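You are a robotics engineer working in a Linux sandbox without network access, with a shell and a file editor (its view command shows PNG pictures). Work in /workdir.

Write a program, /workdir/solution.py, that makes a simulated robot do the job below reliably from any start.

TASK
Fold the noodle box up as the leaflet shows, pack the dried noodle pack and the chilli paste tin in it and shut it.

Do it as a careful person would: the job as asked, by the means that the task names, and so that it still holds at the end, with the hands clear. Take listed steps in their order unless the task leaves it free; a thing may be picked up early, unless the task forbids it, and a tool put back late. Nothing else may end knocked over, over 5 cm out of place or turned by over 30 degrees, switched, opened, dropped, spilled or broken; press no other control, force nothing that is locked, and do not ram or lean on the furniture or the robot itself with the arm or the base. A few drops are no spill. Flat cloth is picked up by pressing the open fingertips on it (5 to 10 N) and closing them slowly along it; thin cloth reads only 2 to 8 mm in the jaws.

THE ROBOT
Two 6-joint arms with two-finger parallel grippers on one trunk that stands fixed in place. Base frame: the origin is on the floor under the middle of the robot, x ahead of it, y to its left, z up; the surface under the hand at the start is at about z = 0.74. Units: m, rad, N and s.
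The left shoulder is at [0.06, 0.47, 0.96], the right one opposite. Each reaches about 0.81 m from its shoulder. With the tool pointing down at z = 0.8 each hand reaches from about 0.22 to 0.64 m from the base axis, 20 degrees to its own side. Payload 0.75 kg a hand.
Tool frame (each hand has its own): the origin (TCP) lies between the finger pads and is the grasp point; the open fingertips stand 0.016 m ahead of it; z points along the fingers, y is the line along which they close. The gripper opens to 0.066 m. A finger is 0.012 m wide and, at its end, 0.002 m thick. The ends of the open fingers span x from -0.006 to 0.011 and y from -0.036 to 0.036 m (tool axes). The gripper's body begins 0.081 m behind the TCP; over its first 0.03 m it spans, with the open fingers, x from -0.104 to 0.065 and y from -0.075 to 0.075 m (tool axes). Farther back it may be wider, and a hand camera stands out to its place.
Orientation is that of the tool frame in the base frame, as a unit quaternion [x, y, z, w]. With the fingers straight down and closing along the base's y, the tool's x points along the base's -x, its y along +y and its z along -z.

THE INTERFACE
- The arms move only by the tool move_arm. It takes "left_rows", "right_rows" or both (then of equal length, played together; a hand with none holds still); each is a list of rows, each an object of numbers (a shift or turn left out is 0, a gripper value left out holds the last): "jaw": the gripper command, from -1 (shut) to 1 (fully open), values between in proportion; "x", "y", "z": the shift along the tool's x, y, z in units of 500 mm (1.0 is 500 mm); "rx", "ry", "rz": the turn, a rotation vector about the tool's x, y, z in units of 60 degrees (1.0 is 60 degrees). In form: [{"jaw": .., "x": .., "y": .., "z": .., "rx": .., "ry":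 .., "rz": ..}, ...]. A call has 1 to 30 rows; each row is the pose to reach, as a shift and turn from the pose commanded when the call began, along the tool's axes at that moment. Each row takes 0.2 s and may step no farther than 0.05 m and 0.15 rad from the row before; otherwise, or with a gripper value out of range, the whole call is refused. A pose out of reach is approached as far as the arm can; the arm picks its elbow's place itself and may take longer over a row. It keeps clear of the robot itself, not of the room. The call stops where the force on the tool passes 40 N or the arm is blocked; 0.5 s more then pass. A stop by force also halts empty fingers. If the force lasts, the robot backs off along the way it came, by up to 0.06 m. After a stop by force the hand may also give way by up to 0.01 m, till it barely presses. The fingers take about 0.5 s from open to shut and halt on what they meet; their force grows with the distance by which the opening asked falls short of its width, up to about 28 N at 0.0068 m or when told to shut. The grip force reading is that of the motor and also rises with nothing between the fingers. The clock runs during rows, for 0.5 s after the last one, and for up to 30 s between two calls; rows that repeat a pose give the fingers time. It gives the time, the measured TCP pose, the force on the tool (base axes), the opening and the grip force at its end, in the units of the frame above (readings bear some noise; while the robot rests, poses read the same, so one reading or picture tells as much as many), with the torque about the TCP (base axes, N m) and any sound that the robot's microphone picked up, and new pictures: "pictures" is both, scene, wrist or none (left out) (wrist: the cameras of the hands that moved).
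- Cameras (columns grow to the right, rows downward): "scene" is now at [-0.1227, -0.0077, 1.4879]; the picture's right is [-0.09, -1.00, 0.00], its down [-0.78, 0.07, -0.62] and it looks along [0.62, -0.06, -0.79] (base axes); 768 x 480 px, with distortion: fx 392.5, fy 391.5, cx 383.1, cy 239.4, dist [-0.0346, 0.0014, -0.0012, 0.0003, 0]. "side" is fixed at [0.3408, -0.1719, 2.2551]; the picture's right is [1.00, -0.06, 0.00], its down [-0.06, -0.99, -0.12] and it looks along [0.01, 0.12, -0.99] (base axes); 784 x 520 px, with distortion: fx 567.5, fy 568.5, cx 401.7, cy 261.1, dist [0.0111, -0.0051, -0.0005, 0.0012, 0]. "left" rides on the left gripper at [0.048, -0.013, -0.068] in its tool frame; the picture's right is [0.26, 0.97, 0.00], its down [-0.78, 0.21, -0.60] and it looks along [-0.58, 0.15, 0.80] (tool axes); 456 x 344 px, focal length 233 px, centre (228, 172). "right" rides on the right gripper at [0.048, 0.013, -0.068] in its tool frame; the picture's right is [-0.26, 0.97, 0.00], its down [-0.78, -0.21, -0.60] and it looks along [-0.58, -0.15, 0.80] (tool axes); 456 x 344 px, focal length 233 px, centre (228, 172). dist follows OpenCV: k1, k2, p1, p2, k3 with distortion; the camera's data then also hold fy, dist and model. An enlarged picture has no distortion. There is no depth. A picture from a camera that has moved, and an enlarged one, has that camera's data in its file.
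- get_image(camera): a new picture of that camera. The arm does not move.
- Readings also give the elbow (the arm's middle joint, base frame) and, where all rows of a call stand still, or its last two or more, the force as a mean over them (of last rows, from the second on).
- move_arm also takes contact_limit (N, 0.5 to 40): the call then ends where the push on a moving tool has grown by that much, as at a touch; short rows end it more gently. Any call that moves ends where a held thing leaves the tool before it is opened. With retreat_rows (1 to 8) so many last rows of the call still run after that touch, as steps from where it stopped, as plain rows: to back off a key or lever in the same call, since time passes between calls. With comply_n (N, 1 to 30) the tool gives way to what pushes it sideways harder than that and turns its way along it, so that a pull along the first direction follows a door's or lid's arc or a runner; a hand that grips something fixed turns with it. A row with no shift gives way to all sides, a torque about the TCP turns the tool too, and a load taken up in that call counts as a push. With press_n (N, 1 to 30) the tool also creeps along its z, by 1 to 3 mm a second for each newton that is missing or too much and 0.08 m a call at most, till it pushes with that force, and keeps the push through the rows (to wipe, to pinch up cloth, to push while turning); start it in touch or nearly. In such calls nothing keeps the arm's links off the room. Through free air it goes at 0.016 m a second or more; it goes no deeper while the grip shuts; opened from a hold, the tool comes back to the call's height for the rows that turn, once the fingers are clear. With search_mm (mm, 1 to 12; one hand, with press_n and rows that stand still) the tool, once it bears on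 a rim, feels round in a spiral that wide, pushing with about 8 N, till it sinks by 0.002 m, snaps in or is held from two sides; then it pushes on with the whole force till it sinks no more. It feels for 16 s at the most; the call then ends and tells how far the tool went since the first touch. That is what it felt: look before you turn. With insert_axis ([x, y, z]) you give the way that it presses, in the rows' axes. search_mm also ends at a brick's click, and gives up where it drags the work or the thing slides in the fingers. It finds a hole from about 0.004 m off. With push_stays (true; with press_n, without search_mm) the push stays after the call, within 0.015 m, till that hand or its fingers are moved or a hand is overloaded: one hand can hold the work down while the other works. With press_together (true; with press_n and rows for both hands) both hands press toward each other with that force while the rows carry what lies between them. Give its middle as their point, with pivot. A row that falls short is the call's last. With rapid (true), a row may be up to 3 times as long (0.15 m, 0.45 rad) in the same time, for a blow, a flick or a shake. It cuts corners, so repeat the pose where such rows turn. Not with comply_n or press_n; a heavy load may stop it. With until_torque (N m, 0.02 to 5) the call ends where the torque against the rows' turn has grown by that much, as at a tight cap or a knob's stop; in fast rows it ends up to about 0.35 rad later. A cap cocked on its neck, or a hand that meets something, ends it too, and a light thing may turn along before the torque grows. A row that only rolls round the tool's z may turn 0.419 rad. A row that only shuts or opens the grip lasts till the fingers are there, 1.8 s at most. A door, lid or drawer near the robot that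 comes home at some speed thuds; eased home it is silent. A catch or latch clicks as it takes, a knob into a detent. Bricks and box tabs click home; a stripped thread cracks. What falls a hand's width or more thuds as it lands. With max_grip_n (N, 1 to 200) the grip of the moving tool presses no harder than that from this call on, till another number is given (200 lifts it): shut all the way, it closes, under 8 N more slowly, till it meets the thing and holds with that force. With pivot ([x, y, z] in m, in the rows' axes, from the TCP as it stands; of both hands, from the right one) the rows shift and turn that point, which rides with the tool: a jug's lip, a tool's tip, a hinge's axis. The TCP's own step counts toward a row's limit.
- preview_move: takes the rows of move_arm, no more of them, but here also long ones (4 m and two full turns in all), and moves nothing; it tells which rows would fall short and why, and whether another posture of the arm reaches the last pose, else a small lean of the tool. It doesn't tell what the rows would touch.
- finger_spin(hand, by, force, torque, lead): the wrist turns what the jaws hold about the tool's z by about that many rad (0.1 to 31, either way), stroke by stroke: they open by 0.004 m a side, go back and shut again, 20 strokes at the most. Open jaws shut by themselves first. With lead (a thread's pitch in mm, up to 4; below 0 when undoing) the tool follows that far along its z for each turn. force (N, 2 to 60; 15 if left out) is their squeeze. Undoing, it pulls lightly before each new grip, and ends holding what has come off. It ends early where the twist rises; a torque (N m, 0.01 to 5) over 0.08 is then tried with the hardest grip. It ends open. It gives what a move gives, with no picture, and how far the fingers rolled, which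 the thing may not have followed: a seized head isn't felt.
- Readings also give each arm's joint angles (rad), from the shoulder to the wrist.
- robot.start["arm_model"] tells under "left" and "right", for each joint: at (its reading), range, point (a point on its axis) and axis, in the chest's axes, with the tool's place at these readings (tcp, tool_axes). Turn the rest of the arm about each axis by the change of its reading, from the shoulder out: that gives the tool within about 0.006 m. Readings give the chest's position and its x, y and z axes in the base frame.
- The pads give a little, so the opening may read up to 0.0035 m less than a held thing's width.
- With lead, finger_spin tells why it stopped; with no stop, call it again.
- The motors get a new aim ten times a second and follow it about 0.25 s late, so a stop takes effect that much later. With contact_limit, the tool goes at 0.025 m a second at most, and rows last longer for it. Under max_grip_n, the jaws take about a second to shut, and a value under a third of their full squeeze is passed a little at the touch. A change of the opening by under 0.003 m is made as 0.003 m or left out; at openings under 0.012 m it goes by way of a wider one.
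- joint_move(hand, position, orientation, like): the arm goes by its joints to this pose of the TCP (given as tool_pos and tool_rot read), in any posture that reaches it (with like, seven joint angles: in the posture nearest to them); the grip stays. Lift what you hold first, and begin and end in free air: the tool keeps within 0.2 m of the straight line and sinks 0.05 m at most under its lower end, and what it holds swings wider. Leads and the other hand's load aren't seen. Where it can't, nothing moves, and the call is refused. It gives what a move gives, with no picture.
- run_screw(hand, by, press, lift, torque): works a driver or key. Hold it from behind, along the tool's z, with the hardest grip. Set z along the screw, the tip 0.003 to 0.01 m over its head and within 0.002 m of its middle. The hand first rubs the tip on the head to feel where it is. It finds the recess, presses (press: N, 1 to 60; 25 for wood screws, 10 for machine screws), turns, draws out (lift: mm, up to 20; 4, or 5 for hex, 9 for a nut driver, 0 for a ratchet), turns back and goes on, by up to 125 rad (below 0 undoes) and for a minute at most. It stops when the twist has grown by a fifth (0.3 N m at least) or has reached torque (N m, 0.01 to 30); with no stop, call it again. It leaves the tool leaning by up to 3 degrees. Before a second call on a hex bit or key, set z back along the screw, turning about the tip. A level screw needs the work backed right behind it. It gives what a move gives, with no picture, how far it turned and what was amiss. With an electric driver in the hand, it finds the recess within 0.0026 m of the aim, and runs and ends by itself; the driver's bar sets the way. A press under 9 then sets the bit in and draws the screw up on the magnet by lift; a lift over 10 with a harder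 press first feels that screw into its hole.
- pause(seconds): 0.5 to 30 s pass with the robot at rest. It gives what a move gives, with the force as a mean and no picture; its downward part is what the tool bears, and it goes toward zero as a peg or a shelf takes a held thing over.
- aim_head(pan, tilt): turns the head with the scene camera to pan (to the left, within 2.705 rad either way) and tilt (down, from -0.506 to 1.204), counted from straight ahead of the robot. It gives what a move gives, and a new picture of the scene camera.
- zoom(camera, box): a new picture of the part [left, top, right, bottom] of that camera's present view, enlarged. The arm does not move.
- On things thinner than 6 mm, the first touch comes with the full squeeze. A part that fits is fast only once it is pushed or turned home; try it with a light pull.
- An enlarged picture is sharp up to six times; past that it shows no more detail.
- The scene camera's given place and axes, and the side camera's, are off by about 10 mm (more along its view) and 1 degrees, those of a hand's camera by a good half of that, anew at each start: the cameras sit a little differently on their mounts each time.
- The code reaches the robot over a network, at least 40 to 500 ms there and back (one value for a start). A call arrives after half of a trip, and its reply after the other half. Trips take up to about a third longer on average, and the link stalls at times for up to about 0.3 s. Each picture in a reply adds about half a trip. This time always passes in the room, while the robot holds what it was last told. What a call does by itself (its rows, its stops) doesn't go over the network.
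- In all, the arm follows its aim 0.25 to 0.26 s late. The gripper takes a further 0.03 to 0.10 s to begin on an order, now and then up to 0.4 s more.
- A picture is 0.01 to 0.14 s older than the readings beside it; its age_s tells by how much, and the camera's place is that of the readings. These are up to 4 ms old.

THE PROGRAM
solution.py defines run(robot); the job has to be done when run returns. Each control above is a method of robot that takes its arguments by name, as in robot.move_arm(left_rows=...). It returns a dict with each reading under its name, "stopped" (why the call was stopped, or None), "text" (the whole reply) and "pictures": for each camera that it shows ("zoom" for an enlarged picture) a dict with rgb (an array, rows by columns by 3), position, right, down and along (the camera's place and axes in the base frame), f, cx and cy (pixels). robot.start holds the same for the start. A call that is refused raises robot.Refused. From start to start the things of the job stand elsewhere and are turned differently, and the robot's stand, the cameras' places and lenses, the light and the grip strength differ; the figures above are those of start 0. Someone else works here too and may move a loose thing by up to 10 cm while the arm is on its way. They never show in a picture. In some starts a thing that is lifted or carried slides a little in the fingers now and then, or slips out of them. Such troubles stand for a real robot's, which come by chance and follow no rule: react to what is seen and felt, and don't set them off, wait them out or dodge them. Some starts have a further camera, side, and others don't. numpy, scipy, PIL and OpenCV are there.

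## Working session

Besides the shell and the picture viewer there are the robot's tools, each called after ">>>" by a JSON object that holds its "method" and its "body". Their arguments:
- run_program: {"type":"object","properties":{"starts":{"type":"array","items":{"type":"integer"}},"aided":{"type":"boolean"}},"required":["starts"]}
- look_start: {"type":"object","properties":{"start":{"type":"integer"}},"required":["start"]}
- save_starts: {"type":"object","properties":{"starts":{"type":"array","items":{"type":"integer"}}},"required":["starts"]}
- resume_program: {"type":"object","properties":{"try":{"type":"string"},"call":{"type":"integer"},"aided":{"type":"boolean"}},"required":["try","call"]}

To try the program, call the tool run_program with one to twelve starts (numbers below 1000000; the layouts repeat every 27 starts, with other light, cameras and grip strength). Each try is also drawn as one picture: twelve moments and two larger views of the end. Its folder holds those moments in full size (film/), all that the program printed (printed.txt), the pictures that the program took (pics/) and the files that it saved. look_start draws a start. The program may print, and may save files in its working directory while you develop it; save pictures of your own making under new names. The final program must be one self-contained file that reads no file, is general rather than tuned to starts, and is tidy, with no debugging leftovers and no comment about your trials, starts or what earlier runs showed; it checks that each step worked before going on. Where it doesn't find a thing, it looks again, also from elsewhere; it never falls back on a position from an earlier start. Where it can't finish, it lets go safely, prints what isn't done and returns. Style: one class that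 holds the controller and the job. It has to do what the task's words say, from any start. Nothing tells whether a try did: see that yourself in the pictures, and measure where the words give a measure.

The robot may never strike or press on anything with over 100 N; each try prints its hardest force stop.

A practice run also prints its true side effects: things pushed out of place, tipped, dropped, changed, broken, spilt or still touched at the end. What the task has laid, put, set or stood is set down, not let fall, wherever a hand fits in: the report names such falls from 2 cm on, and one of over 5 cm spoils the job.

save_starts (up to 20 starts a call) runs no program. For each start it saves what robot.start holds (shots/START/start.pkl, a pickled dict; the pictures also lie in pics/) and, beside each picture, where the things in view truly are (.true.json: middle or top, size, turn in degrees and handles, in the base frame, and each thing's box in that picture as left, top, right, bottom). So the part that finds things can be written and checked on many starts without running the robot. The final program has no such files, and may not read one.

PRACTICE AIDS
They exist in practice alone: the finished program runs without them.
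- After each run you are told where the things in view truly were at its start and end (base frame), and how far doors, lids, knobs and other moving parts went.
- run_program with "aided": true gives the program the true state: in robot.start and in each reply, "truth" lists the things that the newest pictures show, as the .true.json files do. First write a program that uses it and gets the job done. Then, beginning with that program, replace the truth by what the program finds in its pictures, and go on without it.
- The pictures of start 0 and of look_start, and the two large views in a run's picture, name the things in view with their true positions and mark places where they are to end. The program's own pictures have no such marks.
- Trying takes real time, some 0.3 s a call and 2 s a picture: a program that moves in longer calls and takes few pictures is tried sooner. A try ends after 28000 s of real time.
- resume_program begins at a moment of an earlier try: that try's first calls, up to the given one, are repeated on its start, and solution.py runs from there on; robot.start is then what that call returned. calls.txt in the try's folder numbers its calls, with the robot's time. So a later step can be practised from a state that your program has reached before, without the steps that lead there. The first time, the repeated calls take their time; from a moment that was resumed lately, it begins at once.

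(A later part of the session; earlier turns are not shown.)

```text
truly, at the start (base frame, m): noodle box middle [0.42, -0.045, 0.741], turned 170.0 degrees; dried noodle pack middle [0.367, 0.402, 0.749], turned 80.0 degrees; noodle box inside top [0.419, -0.047, 0.742], turned 170.0 degrees; chilli paste tin middle [0.459, -0.44, 0.748], turned -48.0 degrees; noodle box lid tongue middle [0.377, -0.296, 0.741], turned to 0.0 degrees (shut 90.0, open 0.0); noodle box lid middle [0.389, -0.226, 0.741], turned to 0.0 degrees (shut 90.0, open 0.0); noodle box right front ear middle [0.314, 0.061, 0.741], turned to -0.0 degrees (shut 90.0, open 0.0); noodle box inner wall middle [0.447, 0.115, 0.741], turned to -0.0 degrees (shut 90.0, open 0.0); noodle box wall top middle [0.441, 0.081, 0.741], turned to -0.0 degrees (shut 90.0, open 0.0); noodle box front wall middle [0.435, 0.046, 0.741], turned to -0.0 degrees (shut 90.0, open 0.0); noodle box back wall middle [0.404, -0.137, 0.741], turned to -0.0 degrees (shut 90.0, open 0.0); noodle box right side middle [0.299, -0.024, 0.741], turned to 0.0 degrees (shut 90.0, open 0.0); noodle box left back ear middle [0.535, -0.14, 0.741], turned to 0.0 degrees (shut 90.0, open 0.0); noodle box right back ear middle [0.28, -0.097, 0.741], turned to 0.0 degrees (shut 90.0, open 0.0); noodle box left side middle [0.54, -0.065, 0.741], turned to 0.0 degrees (shut 90.0, open 0.0); noodle box left front ear middle [0.554, 0.02, 0.741], turned to -0.0 degrees (shut 90.0, open 0.0)
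truly, at the end (base frame, m): noodle box middle [0.407, 0.017, 0.741], turned 179.0 degrees; dried noodle pack middle [0.407, -0.016, 0.751], turned -1.0 degrees; chilli paste tin middle [0.384, 0.042, 0.75], turned -139.0 degrees; noodle box wall top middle [0.408, 0.075, 0.803], turned to 90.5 degrees (shut 90.0, open 0.0); noodle box lid tongue middle [0.408, 0.075, 0.793], turned to 81.7 degrees (shut 90.0, open 0.0); noodle box right front ear middle [0.344, 0.077, 0.772], turned to 89.6 degrees (shut 90.0, open 0.0); noodle box front wall middle [0.408, 0.079, 0.772], turned to 89.2 degrees (shut 90.0, open 0.0); noodle box inner wall middle [0.408, 0.072, 0.772], turned to 90.7 degrees (shut 90.0, open 0.0); noodle box left front ear middle [0.472, 0.075, 0.772], turned to 89.6 degrees (shut 90.0, open 0.0); noodle box right back ear middle [0.331, -0.041, 0.779], turned to 89.9 degrees (shut 90.0, open 0.0)
truly, parts that move: noodle box lid tongue turns from 90 (shut) to 0 (open) degrees: 0 at the start, 0 to 115.4 on the way, 81.7 at the end; noodle box lid turns from 90 (shut) to 0 (open) degrees: 0 at the start, -0.2 to 89.8 on the way, 89.8 at the end; noodle box right front ear turns from 90 (shut) to 0 (open) degrees: -0 at the start, -9.7 to 149.6 on the way, 89.6 at the end; noodle box inner wall turns from 90 (shut) to 0 (open) degrees: -0 at the start, -0.1 to 99.3 on the way, 90.7 at the end; noodle box wall top turns from 90 (shut) to 0 (open) degrees: -0 at the start, -0 to 102.1 on the way, 90.5 at the end; noodle box front wall turns from 90 (shut) to 0 (open) degrees: -0 at the start, -0.1 to 90.5 on the way, 89.2 at the end; noodle box back wall turns from 90 (shut) to 0 (open) degrees: -0 at the start, -0.8 to 90.5 on the way, 90.4 at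 the end; noodle box right side turns from 90 (shut) to 0 (open) degrees: 0 at the start, 0 to 145.8 on the way, 89.1 at the end
The box is folded, packed and shut.

start 223: the program ran to its end; ended at 913 s after 389 calls; force stops 0; side effects: none; picture: runs/082_start223/film.png
truly, at the start (base frame, m): noodle box middle [0.375, -0.042, 0.741], turned -171.0 degrees; dried noodle pack middle [0.363, 0.346, 0.749], turned 82.0 degrees; noodle box inside top [0.375, -0.045, 0.742], turned -171.0 degrees; chilli paste tin middle [0.397, -0.331, 0.75], turned -90.0 degrees; noodle box back wall middle [0.39, -0.134, 0.741], turned to 0.0 degrees (shut 90.0, open 0.0); noodle box lid middle [0.404, -0.224, 0.741], turned to 0.0 degrees (shut 90.0, open 0.0); noodle box inner wall middle [0.35, 0.118, 0.741], turned to -0.0 degrees (shut 90.0, open 0.0); noodle box wall top middle [0.355, 0.084, 0.741], turned to -0.0 degrees (shut 90.0, open 0.0); noodle box right back ear middle [0.259, -0.136, 0.741], turned to 0.0 degrees (shut 90.0, open 0.0); noodle box lid tongue middle [0.415, -0.294, 0.741], turned to -0.0 degrees (shut 90.0, open 0.0); noodle box front wall middle [0.36, 0.049, 0.741], turned to 0.0 degrees (shut 90.0, open 0.0); noodle box left back ear middle [0.514, -0.096, 0.741], turned to 0.0 degrees (shut 90.0, open 0.0); noodle box right side middle [0.254, -0.061, 0.741], turned to 0.0 degrees (shut 90.0, open 0.0); noodle box right front ear middle [0.241, 0.024, 0.741], turned to -0.0 degrees (shut 90.0, open 0.0); noodle box left side middle [0.496, -0.023, 0.741], turned to -0.0 degrees (shut 90.0, open 0.0); noodle box left front ear middle [0.482, 0.062, 0.741], turned to -0.0 degrees (shut 90.0, open 0.0)
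truly, at the end (base frame, m): noodle box middle [0.41, 0.018, 0.741], turned 180.0 degrees; dried noodle pack middle [0.41, -0.013, 0.751], turned -1.0 degrees; noodle box inside top [0.41, 0.015, 0.742], turned 180.0 degrees; chilli paste tin middle [0.386, 0.041, 0.75], turned 150.0 degrees; noodle box wall top middle [0.411, 0.075, 0.803], turned to 90.6 degrees (shut 90.0, open 0.0); noodle box lid tongue middle [0.411, 0.075, 0.793], turned to 81.6 degrees (shut 90.0, open 0.0); noodle box right front ear middle [0.346, 0.077, 0.772], turned to 90.4 degrees (shut 90.0, open 0.0); noodle box front wall middle [0.411, 0.079, 0.772], turned to 89.2 degrees (shut 90.0, open 0.0); noodle box inner wall middle [0.41, 0.072, 0.772], turned to 90.6 degrees (shut 90.0, open 0.0); noodle box left front ear middle [0.475, 0.076, 0.772], turned to 89.5 degrees (shut 90.0, open 0.0); noodle box right back ear middle [0.334, -0.041, 0.779], turned to 89.9 degrees (shut 90.0, open 0.0)
truly, parts that move: noodle box back wall turns from 90 (shut) to 0 (open) degrees: 0 at the start, -0.7 to 90.5 on the way, 90.3 at the end; noodle box lid turns from 90 (shut) to 0 (open) degrees: 0 at the start, -0.4 to 89.8 on the way, 89.8 at the end; noodle box inner wall turns from 90 (shut) to 0 (open) degrees: -0 at the start, -0 to 104.8 on the way, 90.6 at the end; noodle box wall top turns from 90 (shut) to 0 (open) degrees: -0 at the start, -0 to 102.3 on the way, 90.6 at the end; noodle box right back ear turns from 90 (shut) to 0 (open) degrees: 0 at the start, -0.9 to 139.6 on the way, 89.9 at the end; noodle box lid tongue turns from 90 (shut) to 0 (open) degrees: -0 at the start, -0.2 to 114.9 on the way, 81.6 at the end; noodle box front wall turns from 90 (shut) to 0 (open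) degrees: 0 at the start, -0.1 to 90.4 on the way, 89.2 at the end; noodle box left back ear turns from 90 (shut) to 0 (open) degrees: 0 at the start, 0 to 148.7 on the way, 89.9 at the end
The box is folded, packed and shut.

start 224: the program ran to its end; ended at 885 s after 379 calls; force stops 0; side effects: none; picture: runs/082_start224/film.png
truly, at the start (base frame, m): noodle box middle [0.436, 0.047, 0.741], turned 173.0 degrees; dried noodle pack middle [0.568, 0.292, 0.749], turned -54.0 degrees; noodle box inside top [0.435, 0.044, 0.742], turned 173.0 degrees; chilli paste tin middle [0.317, -0.319, 0.748], turned -157.0 degrees; noodle box lid middle [0.414, -0.136, 0.741], turned to 0.0 degrees (shut 90.0, open 0.0); noodle box back wall middle [0.425, -0.046, 0.741], turned to -0.0 degrees (shut 90.0, open 0.0); noodle box lid tongue middle [0.406, -0.206, 0.741], turned to 0.0 degrees (shut 90.0, open 0.0); noodle box right back ear middle [0.299, -0.012, 0.741], turned to 0.0 degrees (shut 90.0, open 0.0); noodle box left back ear middle [0.555, -0.043, 0.741], turned to 0.0 degrees (shut 90.0, open 0.0); noodle box right side middle [0.314, 0.061, 0.741], turned to 0.0 degrees (shut 90.0, open 0.0); noodle box right front ear middle [0.325, 0.147, 0.741], turned to -0.0 degrees (shut 90.0, open 0.0); noodle box left side middle [0.557, 0.032, 0.741], turned to 0.0 degrees (shut 90.0, open 0.0); noodle box front wall middle [0.447, 0.138, 0.741], turned to -0.0 degrees (shut 90.0, open 0.0); noodle box wall top middle [0.451, 0.173, 0.741], turned to -0.0 degrees (shut 90.0, open 0.0); noodle box inner wall middle [0.455, 0.207, 0.741], turned to -0.0 degrees (shut 90.0, open 0.0); noodle box left front ear middle [0.567, 0.118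, 0.741], turned to -0.0 degrees (shut 90.0, open 0.0)
truly, at the end (base frame, m): noodle box middle [0.402, 0.022, 0.741], turned 179.0 degrees; dried noodle pack middle [0.403, -0.011, 0.751], turned 0.0 degrees; noodle box inside top [0.402, 0.019, 0.742], turned 179.0 degrees; chilli paste tin middle [0.379, 0.047, 0.75], turned 82.0 degrees; noodle box wall top middle [0.403, 0.08, 0.803], turned to 89.3 degrees (shut 90.0, open 0.0); noodle box lid tongue middle [0.403, 0.08, 0.793], turned to 81.8 degrees (shut 90.0, open 0.0); noodle box right front ear middle [0.339, 0.082, 0.772], turned to 89.8 degrees (shut 90.0, open 0.0); noodle box front wall middle [0.403, 0.084, 0.772], turned to 89.2 degrees (shut 90.0, open 0.0); noodle box inner wall middle [0.403, 0.076, 0.773], turned to 91.9 degrees (shut 90.0, open 0.0); noodle box left front ear middle [0.467, 0.08, 0.772], turned to 89.5 degrees (shut 90.0, open 0.0)
truly, parts that move: noodle box lid turns from 90 (shut) to 0 (open) degrees: 0 at the start, -0.1 to 89.8 on the way, 89.8 at the end; noodle box back wall turns from 90 (shut) to 0 (open) degrees: -0 at the start, -0.8 to 90.5 on the way, 90.3 at the end; noodle box lid tongue turns from 90 (shut) to 0 (open) degrees: 0 at the start, 0 to 115 on the way, 81.8 at the end; noodle box right back ear turns from 90 (shut) to 0 (open) degrees: 0 at the start, -0.3 to 142.9 on the way, 89.9 at the end; noodle box left back ear turns from 90 (shut) to 0 (open) degrees: 0 at the start, -4.1 to 150 on the way, 89.9 at the end; noodle box right side turns from 90 (shut) to 0 (open) degrees: 0 at the start, 0 to 144.1 on the way, 89 at the end; noodle box right front ear turns from 90 (shut) to 0 (open) degrees: -0 at the start, -6.6 to 148.1 on the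 way, 89.8 at the end; noodle box left side turns from 90 (shut) to 0 (open) degrees: 0 at the start, 0 to 147.9 on the way, 89 at the end
While packing the noodles: a move ended early: stopped in row 9 (left hand): the held thing left the tool; the commanded pose is now the measured one
The box is folded, packed and shut.

start 225: the program ran to its end; ended at 967 s after 361 calls; force stops 0; side effects: none; picture: runs/082_start225/film.png
truly, at the start (base frame, m): noodle box middle [0.455, 0.039, 0.741], turned 180.0 degrees; dried noodle pack middle [0.473, 0.302, 0.749], turned -168.0 degrees; noodle box inside top [0.455, 0.036, 0.742], turned 180.0 degrees; chilli paste tin middle [0.54, -0.267, 0.748], turned -127.0 degrees; noodle box right back ear middle [0.325, -0.035, 0.741], turned to 0.0 degrees (shut 90.0, open 0.0); noodle box right front ear middle [0.333, 0.126, 0.741], turned to -0.0 degrees (shut 90.0, open 0.0); noodle box back wall middle [0.454, -0.055, 0.741], turned to -0.0 degrees (shut 90.0, open 0.0); noodle box lid middle [0.453, -0.145, 0.741], turned to 0.0 degrees (shut 90.0, open 0.0); noodle box right side middle [0.332, 0.039, 0.741], turned to 0.0 degrees (shut 90.0, open 0.0); noodle box lid tongue middle [0.453, -0.216, 0.741], turned to 0.0 degrees (shut 90.0, open 0.0); noodle box front wall middle [0.455, 0.131, 0.741], turned to -0.0 degrees (shut 90.0, open 0.0); noodle box wall top middle [0.455, 0.166, 0.741], turned to -0.0 degrees (shut 90.0, open 0.0); noodle box inner wall middle [0.456, 0.201, 0.741], turned to -0.0 degrees (shut 90.0, open 0.0); noodle box left back ear middle [0.583, -0.037, 0.741], turned to 0.0 degrees (shut 90.0, open 0.0); noodle box left front ear middle [0.577, 0.124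, 0.741], turned to -0.0 degrees (shut 90.0, open 0.0); noodle box left side middle [0.577, 0.038, 0.741], turned to 0.0 degrees (shut 90.0, open 0.0)
truly, at the end (base frame, m): noodle box middle [0.409, 0.006, 0.741], turned 177.0 degrees; dried noodle pack middle [0.408, -0.029, 0.751], turned -3.0 degrees; noodle box inside top [0.409, 0.003, 0.742], turned 177.0 degrees; chilli paste tin middle [0.386, 0.031, 0.75], turned 111.0 degrees; noodle box wall top middle [0.412, 0.064, 0.803], turned to 91.0 degrees (shut 90.0, open 0.0); noodle box lid tongue middle [0.412, 0.064, 0.793], turned to 81.6 degrees (shut 90.0, open 0.0); noodle box right front ear middle [0.348, 0.068, 0.772], turned to 90.2 degrees (shut 90.0, open 0.0); noodle box front wall middle [0.412, 0.067, 0.772], turned to 89.2 degrees (shut 90.0, open 0.0); noodle box inner wall middle [0.412, 0.06, 0.772], turned to 90.2 degrees (shut 90.0, open 0.0); noodle box right back ear middle [0.33, -0.049, 0.779], turned to 89.8 degrees (shut 90.0, open 0.0); noodle box back wall middle [0.406, -0.055, 0.773], turned to 90.3 degrees (shut 90.0, open 0.0)
truly, parts that move: noodle box right back ear turns from 90 (shut) to 0 (open) degrees: 0 at the start, -0.6 to 143 on the way, 89.8 at the end; noodle box right front ear turns from 90 (shut) to 0 (open) degrees: -0 at the start, -8.5 to 149.5 on the way, 90.2 at the end; noodle box back wall turns from 90 (shut) to 0 (open) degrees: -0 at the start, -0.6 to 90.5 on the way, 90.3 at the end; noodle box lid turns from 90 (shut) to 0 (open) degrees: 0 at the start, -0.1 to 89.9 on the way, 89.9 at the end; noodle box right side turns from 90 (shut) to 0 (open) degrees: 0 at the start, 0 to 145.2 on the way, 89.1 at the end; noodle box lid tongue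 turns from 90 (shut) to 0 (open) degrees: 0 at the start, 0 to 115.5 on the way, 81.6 at the end; noodle box front wall turns from 90 (shut) to 0 (open) degrees: -0 at the start, -0.1 to 90.5 on the way, 89.2 at the end; noodle box wall top turns from 90 (shut) to 0 (open) degrees: -0 at the start, -0 to 102.2 on the way, 91 at the end
The box is folded, packed and shut.

start 226: the program ran to its end; ended at 835 s after 348 calls; force stops 0; side effects: none; picture: runs/082_start226/film.png
truly, at the start (base frame, m): noodle box middle [0.377, 0.103, 0.741], turned -179.0 degrees; dried noodle pack middle [0.547, 0.346, 0.749], turned -39.0 degrees; noodle box inside top [0.377, 0.1, 0.742], turned -179.0 degrees; chilli paste tin middle [0.409, -0.337, 0.748], turned 180.0 degrees; noodle box inner wall middle [0.372, 0.265, 0.741], turned to -0.0 degrees (shut 90.0, open 0.0); noodle box wall top middle [0.373, 0.23, 0.741], turned to -0.0 degrees (shut 90.0, open 0.0); noodle box front wall middle [0.374, 0.195, 0.741], turned to -0.0 degrees (shut 90.0, open 0.0); noodle box left front ear middle [0.496, 0.192, 0.741], turned to -0.0 degrees (shut 90.0, open 0.0); noodle box lid middle [0.381, -0.081, 0.741], turned to 0.0 degrees (shut 90.0, open 0.0); noodle box right back ear middle [0.249, 0.025, 0.741], turned to 0.0 degrees (shut 90.0, open 0.0); noodle box left side middle [0.499, 0.106, 0.741], turned to 0.0 degrees (shut 90.0, open 0.0); noodle box right front ear middle [0.253, 0.186, 0.741], turned to -0.0 degrees (shut 90.0, open 0.0); noodle box back wall middle [0.379, 0.01, 0.741], turned to -0.0 degrees (shut 90.0, open 0.0); noodle box lid tongue middle [0.383, -0.152, 0.741], turned to 0.0 degrees (shut 90.0, open 0.0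); noodle box right side middle [0.254, 0.1, 0.741], turned to 0.0 degrees (shut 90.0, open 0.0); noodle box left back ear middle [0.507, 0.031, 0.741], turned to 0.0 degrees (shut 90.0, open 0.0)
truly, at the end (base frame, m): noodle box middle [0.417, 0.022, 0.741], turned 179.0 degrees; dried noodle pack middle [0.418, -0.01, 0.751], turned -1.0 degrees; noodle box inside top [0.417, 0.019, 0.742], turned 179.0 degrees; chilli paste tin middle [0.395, 0.048, 0.75], turned 75.0 degrees; noodle box wall top middle [0.418, 0.08, 0.803], turned to 90.7 degrees (shut 90.0, open 0.0); noodle box lid tongue middle [0.418, 0.08, 0.793], turned to 81.6 degrees (shut 90.0, open 0.0); noodle box right front ear middle [0.354, 0.082, 0.772], turned to 91.3 degrees (shut 90.0, open 0.0); noodle box front wall middle [0.418, 0.084, 0.772], turned to 89.2 degrees (shut 90.0, open 0.0); noodle box inner wall middle [0.418, 0.076, 0.772], turned to 90.5 degrees (shut 90.0, open 0.0); noodle box left front ear middle [0.482, 0.08, 0.772], turned to 90.0 degrees (shut 90.0, open 0.0)
truly, parts that move: noodle box inner wall turns from 90 (shut) to 0 (open) degrees: -0 at the start, -0.1 to 98.7 on the way, 90.5 at the end; noodle box wall top turns from 90 (shut) to 0 (open) degrees: -0 at the start, -0 to 102 on the way, 90.7 at the end; noodle box front wall turns from 90 (shut) to 0 (open) degrees: -0 at the start, -0.1 to 90.4 on the way, 89.2 at the end; noodle box left front ear turns from 90 (shut) to 0 (open) degrees: -0 at the start, -14.5 to 149.2 on the way, 90 at the end; noodle box lid turns from 90 (shut) to 0 (open) degrees: 0 at the start, -0.1 to 89.9 on the way, 89.9 at the end; noodle box right back ear turns from 90 (shut) to 0 (open) degrees: 0 at the start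, -0.6 to 145.5 on the way, 89.9 at the end; noodle box left side turns from 90 (shut) to 0 (open) degrees: 0 at the start, 0 to 148.1 on the way, 89.1 at the end; noodle box right front ear turns from 90 (shut) to 0 (open) degrees: -0 at the start, -6.8 to 149.2 on the way, 91.3 at the end
The box is folded, packed and shut.

start 233: the program ran to its end; ended at 877 s after 362 calls; force stops 0; side effects: none; picture: runs/082_start233/film.png
truly, at the start (base frame, m): noodle box middle [0.35, 0.146, 0.741], turned -164.0 degrees; dried noodle pack middle [0.437, 0.378, 0.749], turned -57.0 degrees; noodle box inside top [0.351, 0.143, 0.742], turned -164.0 degrees; chilli paste tin middle [0.345, -0.393, 0.748], turned -145.0 degrees; noodle box lid middle [0.402, -0.03, 0.741], turned to 0.0 degrees (shut 90.0, open 0.0); noodle box lid tongue middle [0.422, -0.098, 0.741], turned to 0.0 degrees (shut 90.0, open 0.0); noodle box left front ear middle [0.442, 0.263, 0.741], turned to -0.0 degrees (shut 90.0, open 0.0); noodle box back wall middle [0.376, 0.056, 0.741], turned to -0.0 degrees (shut 90.0, open 0.0); noodle box right back ear middle [0.247, 0.038, 0.741], turned to 0.0 degrees (shut 90.0, open 0.0); noodle box inner wall middle [0.304, 0.301, 0.741], turned to -0.0 degrees (shut 90.0, open 0.0); noodle box wall top middle [0.314, 0.268, 0.741], turned to -0.0 degrees (shut 90.0, open 0.0); noodle box front wall middle [0.324, 0.235, 0.741], turned to -0.0 degrees (shut 90.0, open 0.0); noodle box left side middle [0.467, 0.181, 0.741], turned to 0.0 degrees (shut 90.0, open 0.0); noodle box right side middle [0.233, 0.112, 0.741], turned to 0.0 degrees (shut 90.0, open 0.0); noodle box left back ear middle [0.495, 0.111, 0.741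], turned to 0.0 degrees (shut 90.0, open 0.0); noodle box right front ear middle [0.209, 0.194, 0.741], turned to -0.0 degrees (shut 90.0, open 0.0)
truly, at the end (base frame, m): noodle box middle [0.412, 0.017, 0.741], turned 178.0 degrees; dried noodle pack middle [0.412, -0.016, 0.751], turned 178.0 degrees; noodle box inside top [0.412, 0.014, 0.742], turned 178.0 degrees; chilli paste tin middle [0.389, 0.043, 0.75], turned 109.0 degrees; noodle box wall top middle [0.414, 0.075, 0.803], turned to 91.4 degrees (shut 90.0, open 0.0); noodle box lid tongue middle [0.414, 0.075, 0.793], turned to 81.5 degrees (shut 90.0, open 0.0); noodle box right front ear middle [0.35, 0.077, 0.772], turned to 91.0 degrees (shut 90.0, open 0.0); noodle box front wall middle [0.414, 0.078, 0.772], turned to 89.3 degrees (shut 90.0, open 0.0); noodle box inner wall middle [0.414, 0.071, 0.772], turned to 89.8 degrees (shut 90.0, open 0.0); noodle box left front ear middle [0.478, 0.074, 0.772], turned to 89.6 degrees (shut 90.0, open 0.0); noodle box right back ear middle [0.335, -0.04, 0.779], turned to 89.8 degrees (shut 90.0, open 0.0)
truly, parts that move: noodle box lid turns from 90 (shut) to 0 (open) degrees: 0 at the start, -0.1 to 90 on the way, 90 at the end; noodle box lid tongue turns from 90 (shut) to 0 (open) degrees: 0 at the start, 0 to 114.3 on the way, 81.5 at the end; noodle box left front ear turns from 90 (shut) to 0 (open) degrees: -0 at the start, -15 to 148.6 on the way, 89.6 at the end; noodle box back wall turns from 90 (shut) to 0 (open) degrees: -0 at the start, -0.7 to 90.5 on the way, 90.2 at the end; noodle box right back ear turns from 90 (shut) to 0 (open) degrees: 0 at the start, 0 to 142 on the way, 89.8 at the end; noodle box inner wall turns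 from 90 (shut) to 0 (open) degrees: -0 at the start, -0.1 to 97.2 on the way, 89.8 at the end; noodle box wall top turns from 90 (shut) to 0 (open) degrees: -0 at the start, -0 to 101.7 on the way, 91.4 at the end; noodle box front wall turns from 90 (shut) to 0 (open) degrees: -0 at the start, -0.1 to 90.4 on the way, 89.3 at the end
The box is folded, packed and shut.
```

```bash
cd /workdir && cat tools/ends.py | head -30; python3 tools/ends.py 082; cat tools/anom.py | head -30; python3 tools/anom.py 082
```

```text
import sys,glob,cv2,numpy as np
run=sys.argv[1]
ims=[]
for d in sorted(glob.glob(f'runs/{run}_start*')):
    f=sorted(glob.glob(d+'/pics/*zoom.png'))[-1]
    im=cv2.resize(cv2.imread(f),(400,250),interpolation=cv2.INTER_AREA)
    cv2.putText(im,d.split('start')[1],(5,20),0,0.7,(0,0,255),2)
    ims.append(im)
while len(ims)%4: ims.append(ims[0]*0)
cv2.imwrite(f'tmp/ends_{run}.png',np.vstack([np.hstack(ims[i:i+4]) for i in range(0,len(ims),4)]))
"""anom.py run : prints only what is unusual in the logs."""
import glob,re,sys
import numpy as np
for d in sorted(glob.glob(f'runs/{sys.argv[1]}_start*')):
    out=[]; Q=[]; F=0; tries=0
    for l in open(d+'/log.txt'):
        m=re.search(r'\[(\d+)\] OBS (\w+):\d+ .*err (\S+) (\S+) (\S+) (.*) moved (\d+) q(\S+)',l)
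        if m:
            e=np.abs([float(m[i]) for i in(3,4,5)]); q=float(m[8]); Q.append(q); tries+=m[2]=='lift_near_side'
            A=[(a,int(b),int(c)) for a,b,c in re.findall(r'(\S+)=(\S+)\((\S+)\)',m[6])]
            if e[:2].max()>2.5 or e[2]>1.3 or q<0.72 or any(abs(b-c)>(5 if a not in('WT','IW') and m[2]!='press_lid' else 14) for a,b,c in A): out.append(l.strip()[:110])
        if 'OBS FAILED' in l or 'RECOVER' in l: out.append(l.strip()[:110])
        m=re.search(r'(find|close) (\w+).* err \[\s*(\S+)\s+([^\s\]]+)\s*\] (\S+)',l)
        if m and 'held' not in l and (max(abs(float(m[3])),abs(float(m[4])))>(14 if m[1]=='find' else 5) or abs(float(m[5]))>6): out.append(l.strip()[:110])
        m=re.search(r'held \[\s*(\S+)\s+([^\s\]]+)',l)
        if m and max(abs(float(m[1])),abs(float(m[2])))>6: out.append(l.strip()[:120])
        m=re.search(r' F (\d+) (\d+)$',l)
        if m: F=max(F,int(m[1]),int(m[2]))
    print(d[-3:],'qmin',min(Q),'F',F,'prise',tries); [print('    ',o) for o in out[:8]]Traceback (most recent call last):
  File "/workdir/tools/anom.py", line 6, in <module>
    for l in open(d+'/log.txt'):
             ~~~~^^^^^^^^^^^^^^
FileNotFoundError: [Errno 2] No such file or directory: 'runs/082_start216/log.txt'
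```

View /workdir/tmp/ends_082.png

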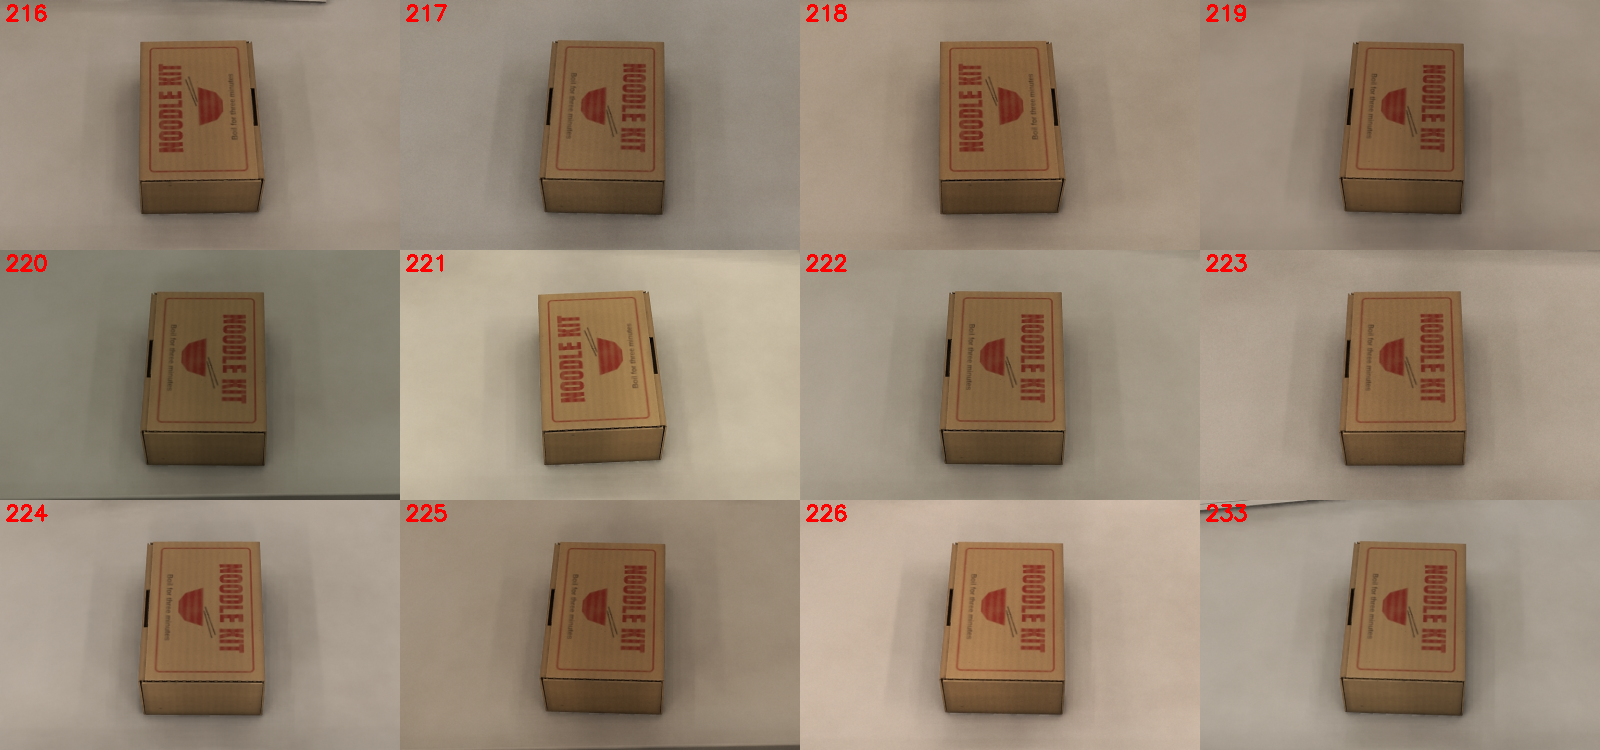

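>>> {"method": "run_program", "body": {"starts": [227,228,229,230,231,232,234,235,236,237,238,239]}}

```text
start 227: the program ran to its end; ended at 969 s after 374 calls; force stops 0; side effects: none; picture: runs/083_start227/film.png
truly, at the start (base frame, m): noodle box middle [0.37, 0.105, 0.741], turned -155.0 degrees; dried noodle pack middle [0.365, 0.444, 0.749], turned -118.0 degrees; noodle box inside top [0.371, 0.103, 0.742], turned -155.0 degrees; chilli paste tin middle [0.518, -0.339, 0.748], turned -59.0 degrees; noodle box left front ear middle [0.444, 0.235, 0.741], turned to -0.0 degrees (shut 90.0, open 0.0); noodle box inner wall middle [0.301, 0.252, 0.741], turned to -0.0 degrees (shut 90.0, open 0.0); noodle box wall top middle [0.316, 0.221, 0.741], turned to -0.0 degrees (shut 90.0, open 0.0); noodle box left side middle [0.48, 0.157, 0.741], turned to 0.0 degrees (shut 90.0, open 0.0); noodle box front wall middle [0.331, 0.189, 0.741], turned to -0.0 degrees (shut 90.0, open 0.0); noodle box right back ear middle [0.285, -0.017, 0.741], turned to 0.0 degrees (shut 90.0, open 0.0); noodle box right side middle [0.259, 0.054, 0.741], turned to 0.0 degrees (shut 90.0, open 0.0); noodle box back wall middle [0.409, 0.021, 0.741], turned to -0.0 degrees (shut 90.0, open 0.0); noodle box lid middle [0.448, -0.061, 0.741], turned to 0.0 degrees (shut 90.0, open 0.0); noodle box left back ear middle [0.518, 0.092, 0.741], turned to 0.0 degrees (shut 90.0, open 0.0); noodle box lid tongue middle [0.478, -0.125, 0.741], turned to 0.0 degrees (shut 90.0, open 0.0); noodle box right front ear middle [0.223, 0.132, 0.741], turned to -0.0 degrees (shut 90.0, open 0.0)
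truly, at the end (base frame, m): noodle box middle [0.406, 0.03, 0.741], turned 179.0 degrees; dried noodle pack middle [0.406, -0.003, 0.751], turned -1.0 degrees; noodle box inside top [0.406, 0.027, 0.742], turned 179.0 degrees; chilli paste tin middle [0.385, 0.056, 0.75], turned 176.0 degrees; noodle box wall top middle [0.407, 0.088, 0.803], turned to 89.8 degrees (shut 90.0, open 0.0); noodle box lid tongue middle [0.407, 0.088, 0.793], turned to 81.7 degrees (shut 90.0, open 0.0); noodle box right front ear middle [0.343, 0.089, 0.772], turned to 91.4 degrees (shut 90.0, open 0.0); noodle box front wall middle [0.407, 0.091, 0.772], turned to 89.2 degrees (shut 90.0, open 0.0); noodle box inner wall middle [0.407, 0.084, 0.772], turned to 91.4 degrees (shut 90.0, open 0.0); noodle box left front ear middle [0.471, 0.087, 0.772], turned to 91.2 degrees (shut 90.0, open 0.0)
truly, parts that move: noodle box left front ear turns from 90 (shut) to 0 (open) degrees: -0 at the start, -12.6 to 149.2 on the way, 91.2 at the end; noodle box inner wall turns from 90 (shut) to 0 (open) degrees: -0 at the start, -0.1 to 99.4 on the way, 91.4 at the end; noodle box wall top turns from 90 (shut) to 0 (open) degrees: -0 at the start, -0 to 102.2 on the way, 89.8 at the end; noodle box left side turns from 90 (shut) to 0 (open) degrees: 0 at the start, 0 to 147.2 on the way, 89 at the end; noodle box front wall turns from 90 (shut) to 0 (open) degrees: -0 at the start, -0.1 to 90.4 on the way, 89.2 at the end; noodle box right back ear turns from 90 (shut) to 0 (open) degrees: 0 at the start, 0 to 140.8 on the way, 90 at the end; noodle box right side turns from 90 (shut) to 0 (open) degrees: 0 at the start, 0 to 144.6 on the way, 89 at the end; noodle box back wall turns from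 90 (shut) to 0 (open) degrees: -0 at the start, -0.7 to 90.5 on the way, 90.4 at the end
While packing the tin: the chilli paste tin is not where it was seen
The box is folded, packed and shut.

start 228: the program ran to its end; ended at 834 s after 349 calls; force stops 0; side effects: none; picture: runs/083_start228/film.png
truly, at the start (base frame, m): noodle box middle [0.439, 0.017, 0.741], turned 155.0 degrees; dried noodle pack middle [0.506, 0.382, 0.749], turned 132.0 degrees; noodle box inside top [0.438, 0.015, 0.742], turned 155.0 degrees; chilli paste tin middle [0.406, -0.31, 0.748], turned -167.0 degrees; noodle box lid middle [0.36, -0.149, 0.741], turned to 0.0 degrees (shut 90.0, open 0.0); noodle box back wall middle [0.399, -0.067, 0.741], turned to -0.0 degrees (shut 90.0, open 0.0); noodle box lid tongue middle [0.329, -0.213, 0.741], turned to 0.0 degrees (shut 90.0, open 0.0); noodle box right back ear middle [0.29, 0.005, 0.741], turned to 0.0 degrees (shut 90.0, open 0.0); noodle box right front ear middle [0.366, 0.148, 0.741], turned to -0.0 degrees (shut 90.0, open 0.0); noodle box right side middle [0.329, 0.07, 0.741], turned to 0.0 degrees (shut 90.0, open 0.0); noodle box left back ear middle [0.523, -0.106, 0.741], turned to 0.0 degrees (shut 90.0, open 0.0); noodle box left side middle [0.549, -0.035, 0.741], turned to 0.0 degrees (shut 90.0, open 0.0); noodle box wall top middle [0.494, 0.132, 0.741], turned to -0.0 degrees (shut 90.0, open 0.0); noodle box inner wall middle [0.509, 0.163, 0.741], turned to -0.0 degrees (shut 90.0, open 0.0); noodle box front wall middle [0.479, 0.101, 0.741], turned to -0.0 degrees (shut 90.0, open 0.0); noodle box left front ear middle [0.586, 0.043, 0.741], turned to -0.0 degrees (shut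 90.0, open 0.0)
truly, at the end (base frame, m): noodle box middle [0.407, 0.031, 0.741], turned 178.0 degrees; dried noodle pack middle [0.405, 0.001, 0.751], turned 178.0 degrees; noodle box inside top [0.407, 0.028, 0.742], turned 178.0 degrees; chilli paste tin middle [0.384, 0.058, 0.75], turned 72.0 degrees; noodle box wall top middle [0.408, 0.089, 0.803], turned to 89.8 degrees (shut 90.0, open 0.0); noodle box lid tongue middle [0.408, 0.089, 0.793], turned to 81.8 degrees (shut 90.0, open 0.0); noodle box right front ear middle [0.344, 0.091, 0.772], turned to 90.5 degrees (shut 90.0, open 0.0); noodle box front wall middle [0.409, 0.092, 0.772], turned to 89.1 degrees (shut 90.0, open 0.0); noodle box inner wall middle [0.408, 0.085, 0.772], turned to 91.4 degrees (shut 90.0, open 0.0); noodle box left front ear middle [0.473, 0.088, 0.772], turned to 90.3 degrees (shut 90.0, open 0.0)
truly, parts that move: noodle box lid turns from 90 (shut) to 0 (open) degrees: 0 at the start, -0.1 to 89.7 on the way, 89.7 at the end; noodle box back wall turns from 90 (shut) to 0 (open) degrees: -0 at the start, -0.9 to 90.6 on the way, 90.4 at the end; noodle box lid tongue turns from 90 (shut) to 0 (open) degrees: 0 at the start, 0 to 114.7 on the way, 81.8 at the end; noodle box right back ear turns from 90 (shut) to 0 (open) degrees: 0 at the start, -0.6 to 143.4 on the way, 90 at the end; noodle box right front ear turns from 90 (shut) to 0 (open) degrees: -0 at the start, -7.5 to 149 on the way, 90.5 at the end; noodle box right side turns from 90 (shut) to 0 (open) degrees: 0 at the start, 0 to 144.7 on the way, 89 at the end; noodle box left back ear turns from 90 (shut) to 0 (open) degrees: 0 at the start, -0.3 to 150.8 on the way, 90.7 at the end; noodle box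 left side turns from 90 (shut) to 0 (open) degrees: 0 at the start, 0 to 146.6 on the way, 89 at the end
The box is folded, packed and shut.

start 229: the program ran to its end; ended at 834 s after 362 calls; force stops 0; side effects: none; picture: runs/083_start229/film.png
truly, at the start (base frame, m): noodle box middle [0.374, -0.02, 0.741], turned 148.0 degrees; dried noodle pack middle [0.47, 0.297, 0.749], turned 125.0 degrees; noodle box inside top [0.373, -0.023, 0.742], turned 148.0 degrees; chilli paste tin middle [0.509, -0.357, 0.748], turned 71.0 degrees; noodle box right front ear middle [0.317, 0.117, 0.741], turned to -0.0 degrees (shut 90.0, open 0.0); noodle box right side middle [0.271, 0.045, 0.741], turned to 0.0 degrees (shut 90.0, open 0.0); noodle box front wall middle [0.424, 0.058, 0.741], turned to -0.0 degrees (shut 90.0, open 0.0); noodle box wall top middle [0.442, 0.087, 0.741], turned to -0.0 degrees (shut 90.0, open 0.0); noodle box back wall middle [0.325, -0.1, 0.741], turned to -0.0 degrees (shut 90.0, open 0.0); noodle box lid middle [0.276, -0.176, 0.741], turned to 0.0 degrees (shut 90.0, open 0.0); noodle box inner wall middle [0.461, 0.117, 0.741], turned to -0.0 degrees (shut 90.0, open 0.0); noodle box right back ear middle [0.225, -0.015, 0.741], turned to 0.0 degrees (shut 90.0, open 0.0); noodle box left back ear middle [0.444, -0.152, 0.741], turned to 0.0 degrees (shut 90.0, open 0.0); noodle box lid tongue middle [0.239, -0.236, 0.741], turned to 0.0 degrees (shut 90.0, open 0.0); noodle box left side middle [0.478, -0.085, 0.741], turned to 0.0 degrees (shut 90.0, open 0.0); noodle box left front ear middle [0.523, -0.012, 0.741], turned to -0.0 degrees (shut 90.0, open 0.0)
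truly, at the end (base frame, m): noodle box middle [0.403, 0.024, 0.741], turned 180.0 degrees; dried noodle pack middle [0.403, -0.009, 0.751], turned 0.0 degrees; noodle box inside top [0.403, 0.021, 0.742], turned 180.0 degrees; chilli paste tin middle [0.378, 0.049, 0.75], turned -34.0 degrees; noodle box wall top middle [0.403, 0.082, 0.803], turned to 91.4 degrees (shut 90.0, open 0.0); noodle box lid tongue middle [0.403, 0.082, 0.793], turned to 81.5 degrees (shut 90.0, open 0.0); noodle box right front ear middle [0.339, 0.083, 0.772], turned to 89.8 degrees (shut 90.0, open 0.0); noodle box front wall middle [0.403, 0.086, 0.772], turned to 89.2 degrees (shut 90.0, open 0.0); noodle box inner wall middle [0.403, 0.078, 0.772], turned to 89.9 degrees (shut 90.0, open 0.0); noodle box left front ear middle [0.467, 0.083, 0.772], turned to 89.5 degrees (shut 90.0, open 0.0)
truly, parts that move: noodle box right front ear turns from 90 (shut) to 0 (open) degrees: -0 at the start, -7.1 to 148.6 on the way, 89.8 at the end; noodle box right side turns from 90 (shut) to 0 (open) degrees: 0 at the start, 0 to 144.5 on the way, 89.2 at the end; noodle box front wall turns from 90 (shut) to 0 (open) degrees: -0 at the start, -0.2 to 90.4 on the way, 89.2 at the end; noodle box wall top turns from 90 (shut) to 0 (open) degrees: -0 at the start, -0 to 101.7 on the way, 91.4 at the end; noodle box back wall turns from 90 (shut) to 0 (open) degrees: -0 at the start, -1.3 to 90.5 on the way, 90.3 at the end; noodle box lid turns from 90 (shut) to 0 (open) degrees: 0 at the start, -0.1 to 90 on the way, 90 at the end; noodle box inner wall turns from 90 (shut) to 0 (open) degrees: -0 at the start, -0.1 to 99.9 on the way, 89.9 at the end; noodle box right back ear turns from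 90 (shut) to 0 (open) degrees: 0 at the start, -1.1 to 141.8 on the way, 89.8 at the end
The box is folded, packed and shut.

start 230: the program ran to its end; ended at 889 s after 368 calls; force stops 0; side effects: none; picture: runs/083_start230/film.png
truly, at the start (base frame, m): noodle box middle [0.347, 0.141, 0.741], turned 150.0 degrees; dried noodle pack middle [0.36, 0.545, 0.749], turned 88.0 degrees; noodle box inside top [0.346, 0.138, 0.742], turned 150.0 degrees; chilli paste tin middle [0.506, -0.306, 0.748], turned 122.0 degrees; noodle box inner wall middle [0.429, 0.28, 0.741], turned to -0.0 degrees (shut 90.0, open 0.0); noodle box wall top middle [0.412, 0.251, 0.741], turned to -0.0 degrees (shut 90.0, open 0.0); noodle box front wall middle [0.394, 0.22, 0.741], turned to -0.0 degrees (shut 90.0, open 0.0); noodle box right front ear middle [0.286, 0.277, 0.741], turned to -0.0 degrees (shut 90.0, open 0.0); noodle box left back ear middle [0.42, 0.011, 0.741], turned to 0.0 degrees (shut 90.0, open 0.0); noodle box back wall middle [0.3, 0.06, 0.741], turned to -0.0 degrees (shut 90.0, open 0.0); noodle box lid middle [0.254, -0.018, 0.741], turned to 0.0 degrees (shut 90.0, open 0.0); noodle box left side middle [0.452, 0.079, 0.741], turned to 0.0 degrees (shut 90.0, open 0.0); noodle box left front ear middle [0.496, 0.153, 0.741], turned to -0.0 degrees (shut 90.0, open 0.0); noodle box lid tongue middle [0.218, -0.079, 0.741], turned to 0.0 degrees (shut 90.0, open 0.0); noodle box right side middle [0.242, 0.203, 0.741], turned to 0.0 degrees (shut 90.0, open 0.0); noodle box right back ear middle [0.198, 0.142, 0.741], turned to 0.0 degrees (shut 90.0, open 0.0)
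truly, at the end (base frame, m): noodle box middle [0.4, 0.015, 0.741], turned 179.0 degrees; dried noodle pack middle [0.398, -0.017, 0.751], turned 178.0 degrees; noodle box inside top [0.4, 0.012, 0.742], turned 179.0 degrees; chilli paste tin middle [0.376, 0.041, 0.75], turned 15.0 degrees; noodle box wall top middle [0.401, 0.073, 0.803], turned to 90.2 degrees (shut 90.0, open 0.0); noodle box lid tongue middle [0.401, 0.073, 0.793], turned to 81.7 degrees (shut 90.0, open 0.0); noodle box right front ear middle [0.337, 0.075, 0.772], turned to 89.8 degrees (shut 90.0, open 0.0); noodle box front wall middle [0.402, 0.077, 0.772], turned to 89.2 degrees (shut 90.0, open 0.0); noodle box inner wall middle [0.401, 0.069, 0.772], turned to 91.0 degrees (shut 90.0, open 0.0); noodle box left front ear middle [0.466, 0.072, 0.772], turned to 89.8 degrees (shut 90.0, open 0.0); noodle box right back ear middle [0.323, -0.042, 0.779], turned to 89.9 degrees (shut 90.0, open 0.0)
truly, parts that move: noodle box inner wall turns from 90 (shut) to 0 (open) degrees: -0 at the start, -0.1 to 100.6 on the way, 91 at the end; noodle box wall top turns from 90 (shut) to 0 (open) degrees: -0 at the start, -0 to 101.7 on the way, 90.2 at the end; noodle box front wall turns from 90 (shut) to 0 (open) degrees: -0 at the start, -0.1 to 90.4 on the way, 89.2 at the end; noodle box right front ear turns from 90 (shut) to 0 (open) degrees: -0 at the start, -6.9 to 148.7 on the way, 89.8 at the end; noodle box left back ear turns from 90 (shut) to 0 (open) degrees: 0 at the start, -4.3 to 148.8 on the way, 89.9 at the end; noodle box back wall turns from 90 (shut) to 0 (open) degrees: -0 at the start, -0.8 to 90.5 on the way, 90.4 at the end; noodle box lid turns from 90 (shut) to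 0 (open) degrees: 0 at the start, -0.1 to 89.8 on the way, 89.8 at the end; noodle box left side turns from 90 (shut) to 0 (open) degrees: 0 at the start, 0 to 146.9 on the way, 89 at the end
The box is folded, packed and shut.

start 231: the program ran to its end; ended at 946 s after 360 calls; force stops 0; side effects: none; picture: runs/083_start231/film.png
truly, at the start (base frame, m): noodle box middle [0.423, 0.042, 0.741], turned -169.0 degrees; dried noodle pack middle [0.34, 0.369, 0.749], turned -112.0 degrees; noodle box inside top [0.424, 0.039, 0.742], turned -169.0 degrees; chilli paste tin middle [0.322, -0.342, 0.748], turned 21.0 degrees; noodle box right back ear middle [0.311, -0.056, 0.741], turned to 0.0 degrees (shut 90.0, open 0.0); noodle box right front ear middle [0.287, 0.103, 0.741], turned to -0.0 degrees (shut 90.0, open 0.0); noodle box lid middle [0.459, -0.139, 0.741], turned to 0.0 degrees (shut 90.0, open 0.0); noodle box wall top middle [0.399, 0.167, 0.741], turned to -0.0 degrees (shut 90.0, open 0.0); noodle box front wall middle [0.406, 0.132, 0.741], turned to -0.0 degrees (shut 90.0, open 0.0); noodle box back wall middle [0.442, -0.05, 0.741], turned to -0.0 degrees (shut 90.0, open 0.0); noodle box inner wall middle [0.392, 0.201, 0.741], turned to -0.0 degrees (shut 90.0, open 0.0); noodle box right side middle [0.304, 0.018, 0.741], turned to 0.0 degrees (shut 90.0, open 0.0); noodle box lid tongue middle [0.473, -0.208, 0.741], turned to 0.0 degrees (shut 90.0, open 0.0); noodle box left front ear middle [0.526, 0.15, 0.741], turned to -0.0 degrees (shut 90.0, open 0.0); noodle box left side middle [0.543, 0.065, 0.741], turned to 0.0 degrees (shut 90.0, open 0.0); noodle box left back ear middle [0.564, -0.007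, 0.741], turned to 0.0 degrees (shut 90.0, open 0.0)
truly, at the end (base frame, m): noodle box middle [0.414, 0.02, 0.741], turned 179.0 degrees; dried noodle pack middle [0.414, -0.013, 0.751], turned -2.0 degrees; noodle box inside top [0.414, 0.017, 0.742], turned 179.0 degrees; chilli paste tin middle [0.39, 0.045, 0.75], turned -100.0 degrees; noodle box wall top middle [0.415, 0.078, 0.803], turned to 91.3 degrees (shut 90.0, open 0.0); noodle box lid tongue middle [0.415, 0.078, 0.793], turned to 81.6 degrees (shut 90.0, open 0.0); noodle box right front ear middle [0.351, 0.08, 0.772], turned to 90.0 degrees (shut 90.0, open 0.0); noodle box front wall middle [0.415, 0.082, 0.772], turned to 89.2 degrees (shut 90.0, open 0.0); noodle box inner wall middle [0.415, 0.074, 0.772], turned to 90.0 degrees (shut 90.0, open 0.0); noodle box left front ear middle [0.479, 0.078, 0.772], turned to 89.5 degrees (shut 90.0, open 0.0); noodle box right back ear middle [0.337, -0.038, 0.779], turned to 89.9 degrees (shut 90.0, open 0.0)
truly, parts that move: noodle box right back ear turns from 90 (shut) to 0 (open) degrees: 0 at the start, -0.7 to 143.9 on the way, 89.9 at the end; noodle box right front ear turns from 90 (shut) to 0 (open) degrees: -0 at the start, -8.2 to 149.6 on the way, 90 at the end; noodle box lid turns from 90 (shut) to 0 (open) degrees: 0 at the start, -0.1 to 89.9 on the way, 89.9 at the end; noodle box wall top turns from 90 (shut) to 0 (open) degrees: -0 at the start, -0 to 102 on the way, 91.3 at the end; noodle box front wall turns from 90 (shut) to 0 (open) degrees: -0 at the start, -0.4 to 90.4 on the way, 89.2 at the end; noodle box back wall turns from 90 (shut) to 0 (open) degrees: -0 at the start, -0.6 to 90.5 on the way, 90.4 at the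 end; noodle box inner wall turns from 90 (shut) to 0 (open) degrees: -0 at the start, -0.1 to 97.6 on the way, 90 at the end; noodle box right side turns from 90 (shut) to 0 (open) degrees: 0 at the start, 0 to 145 on the way, 89.2 at the end
The box is folded, packed and shut.

start 232: the program ran to its end; ended at 851 s after 348 calls; force stops 0; side effects: none; picture: runs/083_start232/film.png
truly, at the start (base frame, m): noodle box middle [0.449, -0.014, 0.741], turned -177.0 degrees; dried noodle pack middle [0.525, 0.363, 0.749], turned -138.0 degrees; noodle box inside top [0.449, -0.016, 0.742], turned -177.0 degrees; chilli paste tin middle [0.473, -0.365, 0.748], turned 9.0 degrees; noodle box inner wall middle [0.441, 0.148, 0.741], turned to -0.0 degrees (shut 90.0, open 0.0); noodle box wall top middle [0.443, 0.113, 0.741], turned to -0.0 degrees (shut 90.0, open 0.0); noodle box front wall middle [0.444, 0.078, 0.741], turned to -0.0 degrees (shut 90.0, open 0.0); noodle box right front ear middle [0.323, 0.066, 0.741], turned to -0.0 degrees (shut 90.0, open 0.0); noodle box right side middle [0.327, -0.02, 0.741], turned to -0.0 degrees (shut 90.0, open 0.0); noodle box left front ear middle [0.566, 0.079, 0.741], turned to -0.0 degrees (shut 90.0, open 0.0); noodle box right back ear middle [0.324, -0.095, 0.741], turned to 0.0 degrees (shut 90.0, open 0.0); noodle box lid middle [0.458, -0.198, 0.741], turned to 0.0 degrees (shut 90.0, open 0.0); noodle box back wall middle [0.454, -0.107, 0.741], turned to -0.0 degrees (shut 90.0, open 0.0); noodle box left side middle [0.571, -0.008, 0.741], turned to 0.0 degrees (shut 90.0, open 0.0); noodle box lid tongue middle [0.462, -0.268, 0.741], turned to 0.0 degrees (shut 90.0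, open 0.0); noodle box left back ear middle [0.581, -0.082, 0.741], turned to 0.0 degrees (shut 90.0, open 0.0)
truly, at the end (base frame, m): noodle box middle [0.416, 0.022, 0.741], turned -179.0 degrees; dried noodle pack middle [0.423, -0.005, 0.751], turned -180.0 degrees; noodle box inside top [0.416, 0.02, 0.742], turned -179.0 degrees; chilli paste tin middle [0.392, 0.047, 0.75], turned -96.0 degrees; noodle box wall top middle [0.416, 0.08, 0.803], turned to 91.6 degrees (shut 90.0, open 0.0); noodle box lid tongue middle [0.416, 0.08, 0.793], turned to 80.8 degrees (shut 90.0, open 0.0); noodle box right front ear middle [0.352, 0.081, 0.772], turned to 90.4 degrees (shut 90.0, open 0.0); noodle box front wall middle [0.416, 0.084, 0.772], turned to 89.9 degrees (shut 90.0, open 0.0); noodle box inner wall middle [0.416, 0.076, 0.772], turned to 89.6 degrees (shut 90.0, open 0.0); noodle box left front ear middle [0.48, 0.082, 0.772], turned to 90.4 degrees (shut 90.0, open 0.0); noodle box right back ear middle [0.341, -0.037, 0.779], turned to 89.0 degrees (shut 90.0, open 0.0)
truly, parts that move: noodle box inner wall turns from 90 (shut) to 0 (open) degrees: -0 at the start, -0 to 98.9 on the way, 89.6 at the end; noodle box wall top turns from 90 (shut) to 0 (open) degrees: -0 at the start, -0 to 102.1 on the way, 91.6 at the end; noodle box front wall turns from 90 (shut) to 0 (open) degrees: -0 at the start, -0.1 to 90.4 on the way, 89.9 at the end; noodle box right front ear turns from 90 (shut) to 0 (open) degrees: -0 at the start, -9.9 to 149.2 on the way, 90.4 at the end; noodle box right side turns from 90 (shut) to 0 (open) degrees: -0 at the start, -0 to 145.9 on the way, 89.2 at the end; noodle box left front ear turns from 90 (shut) to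 0 (open) degrees: -0 at the start, -14.7 to 149 on the way, 90.4 at the end; noodle box right back ear turns from 90 (shut) to 0 (open) degrees: 0 at the start, -0.4 to 142.2 on the way, 89 at the end; noodle box lid turns from 90 (shut) to 0 (open) degrees: 0 at the start, -0.1 to 90.6 on the way, 90.6 at the end
The box is folded, packed and shut.

start 234: the program ran to its end; ended at 827 s after 348 calls; force stops 0; side effects: none; picture: runs/083_start234/film.png
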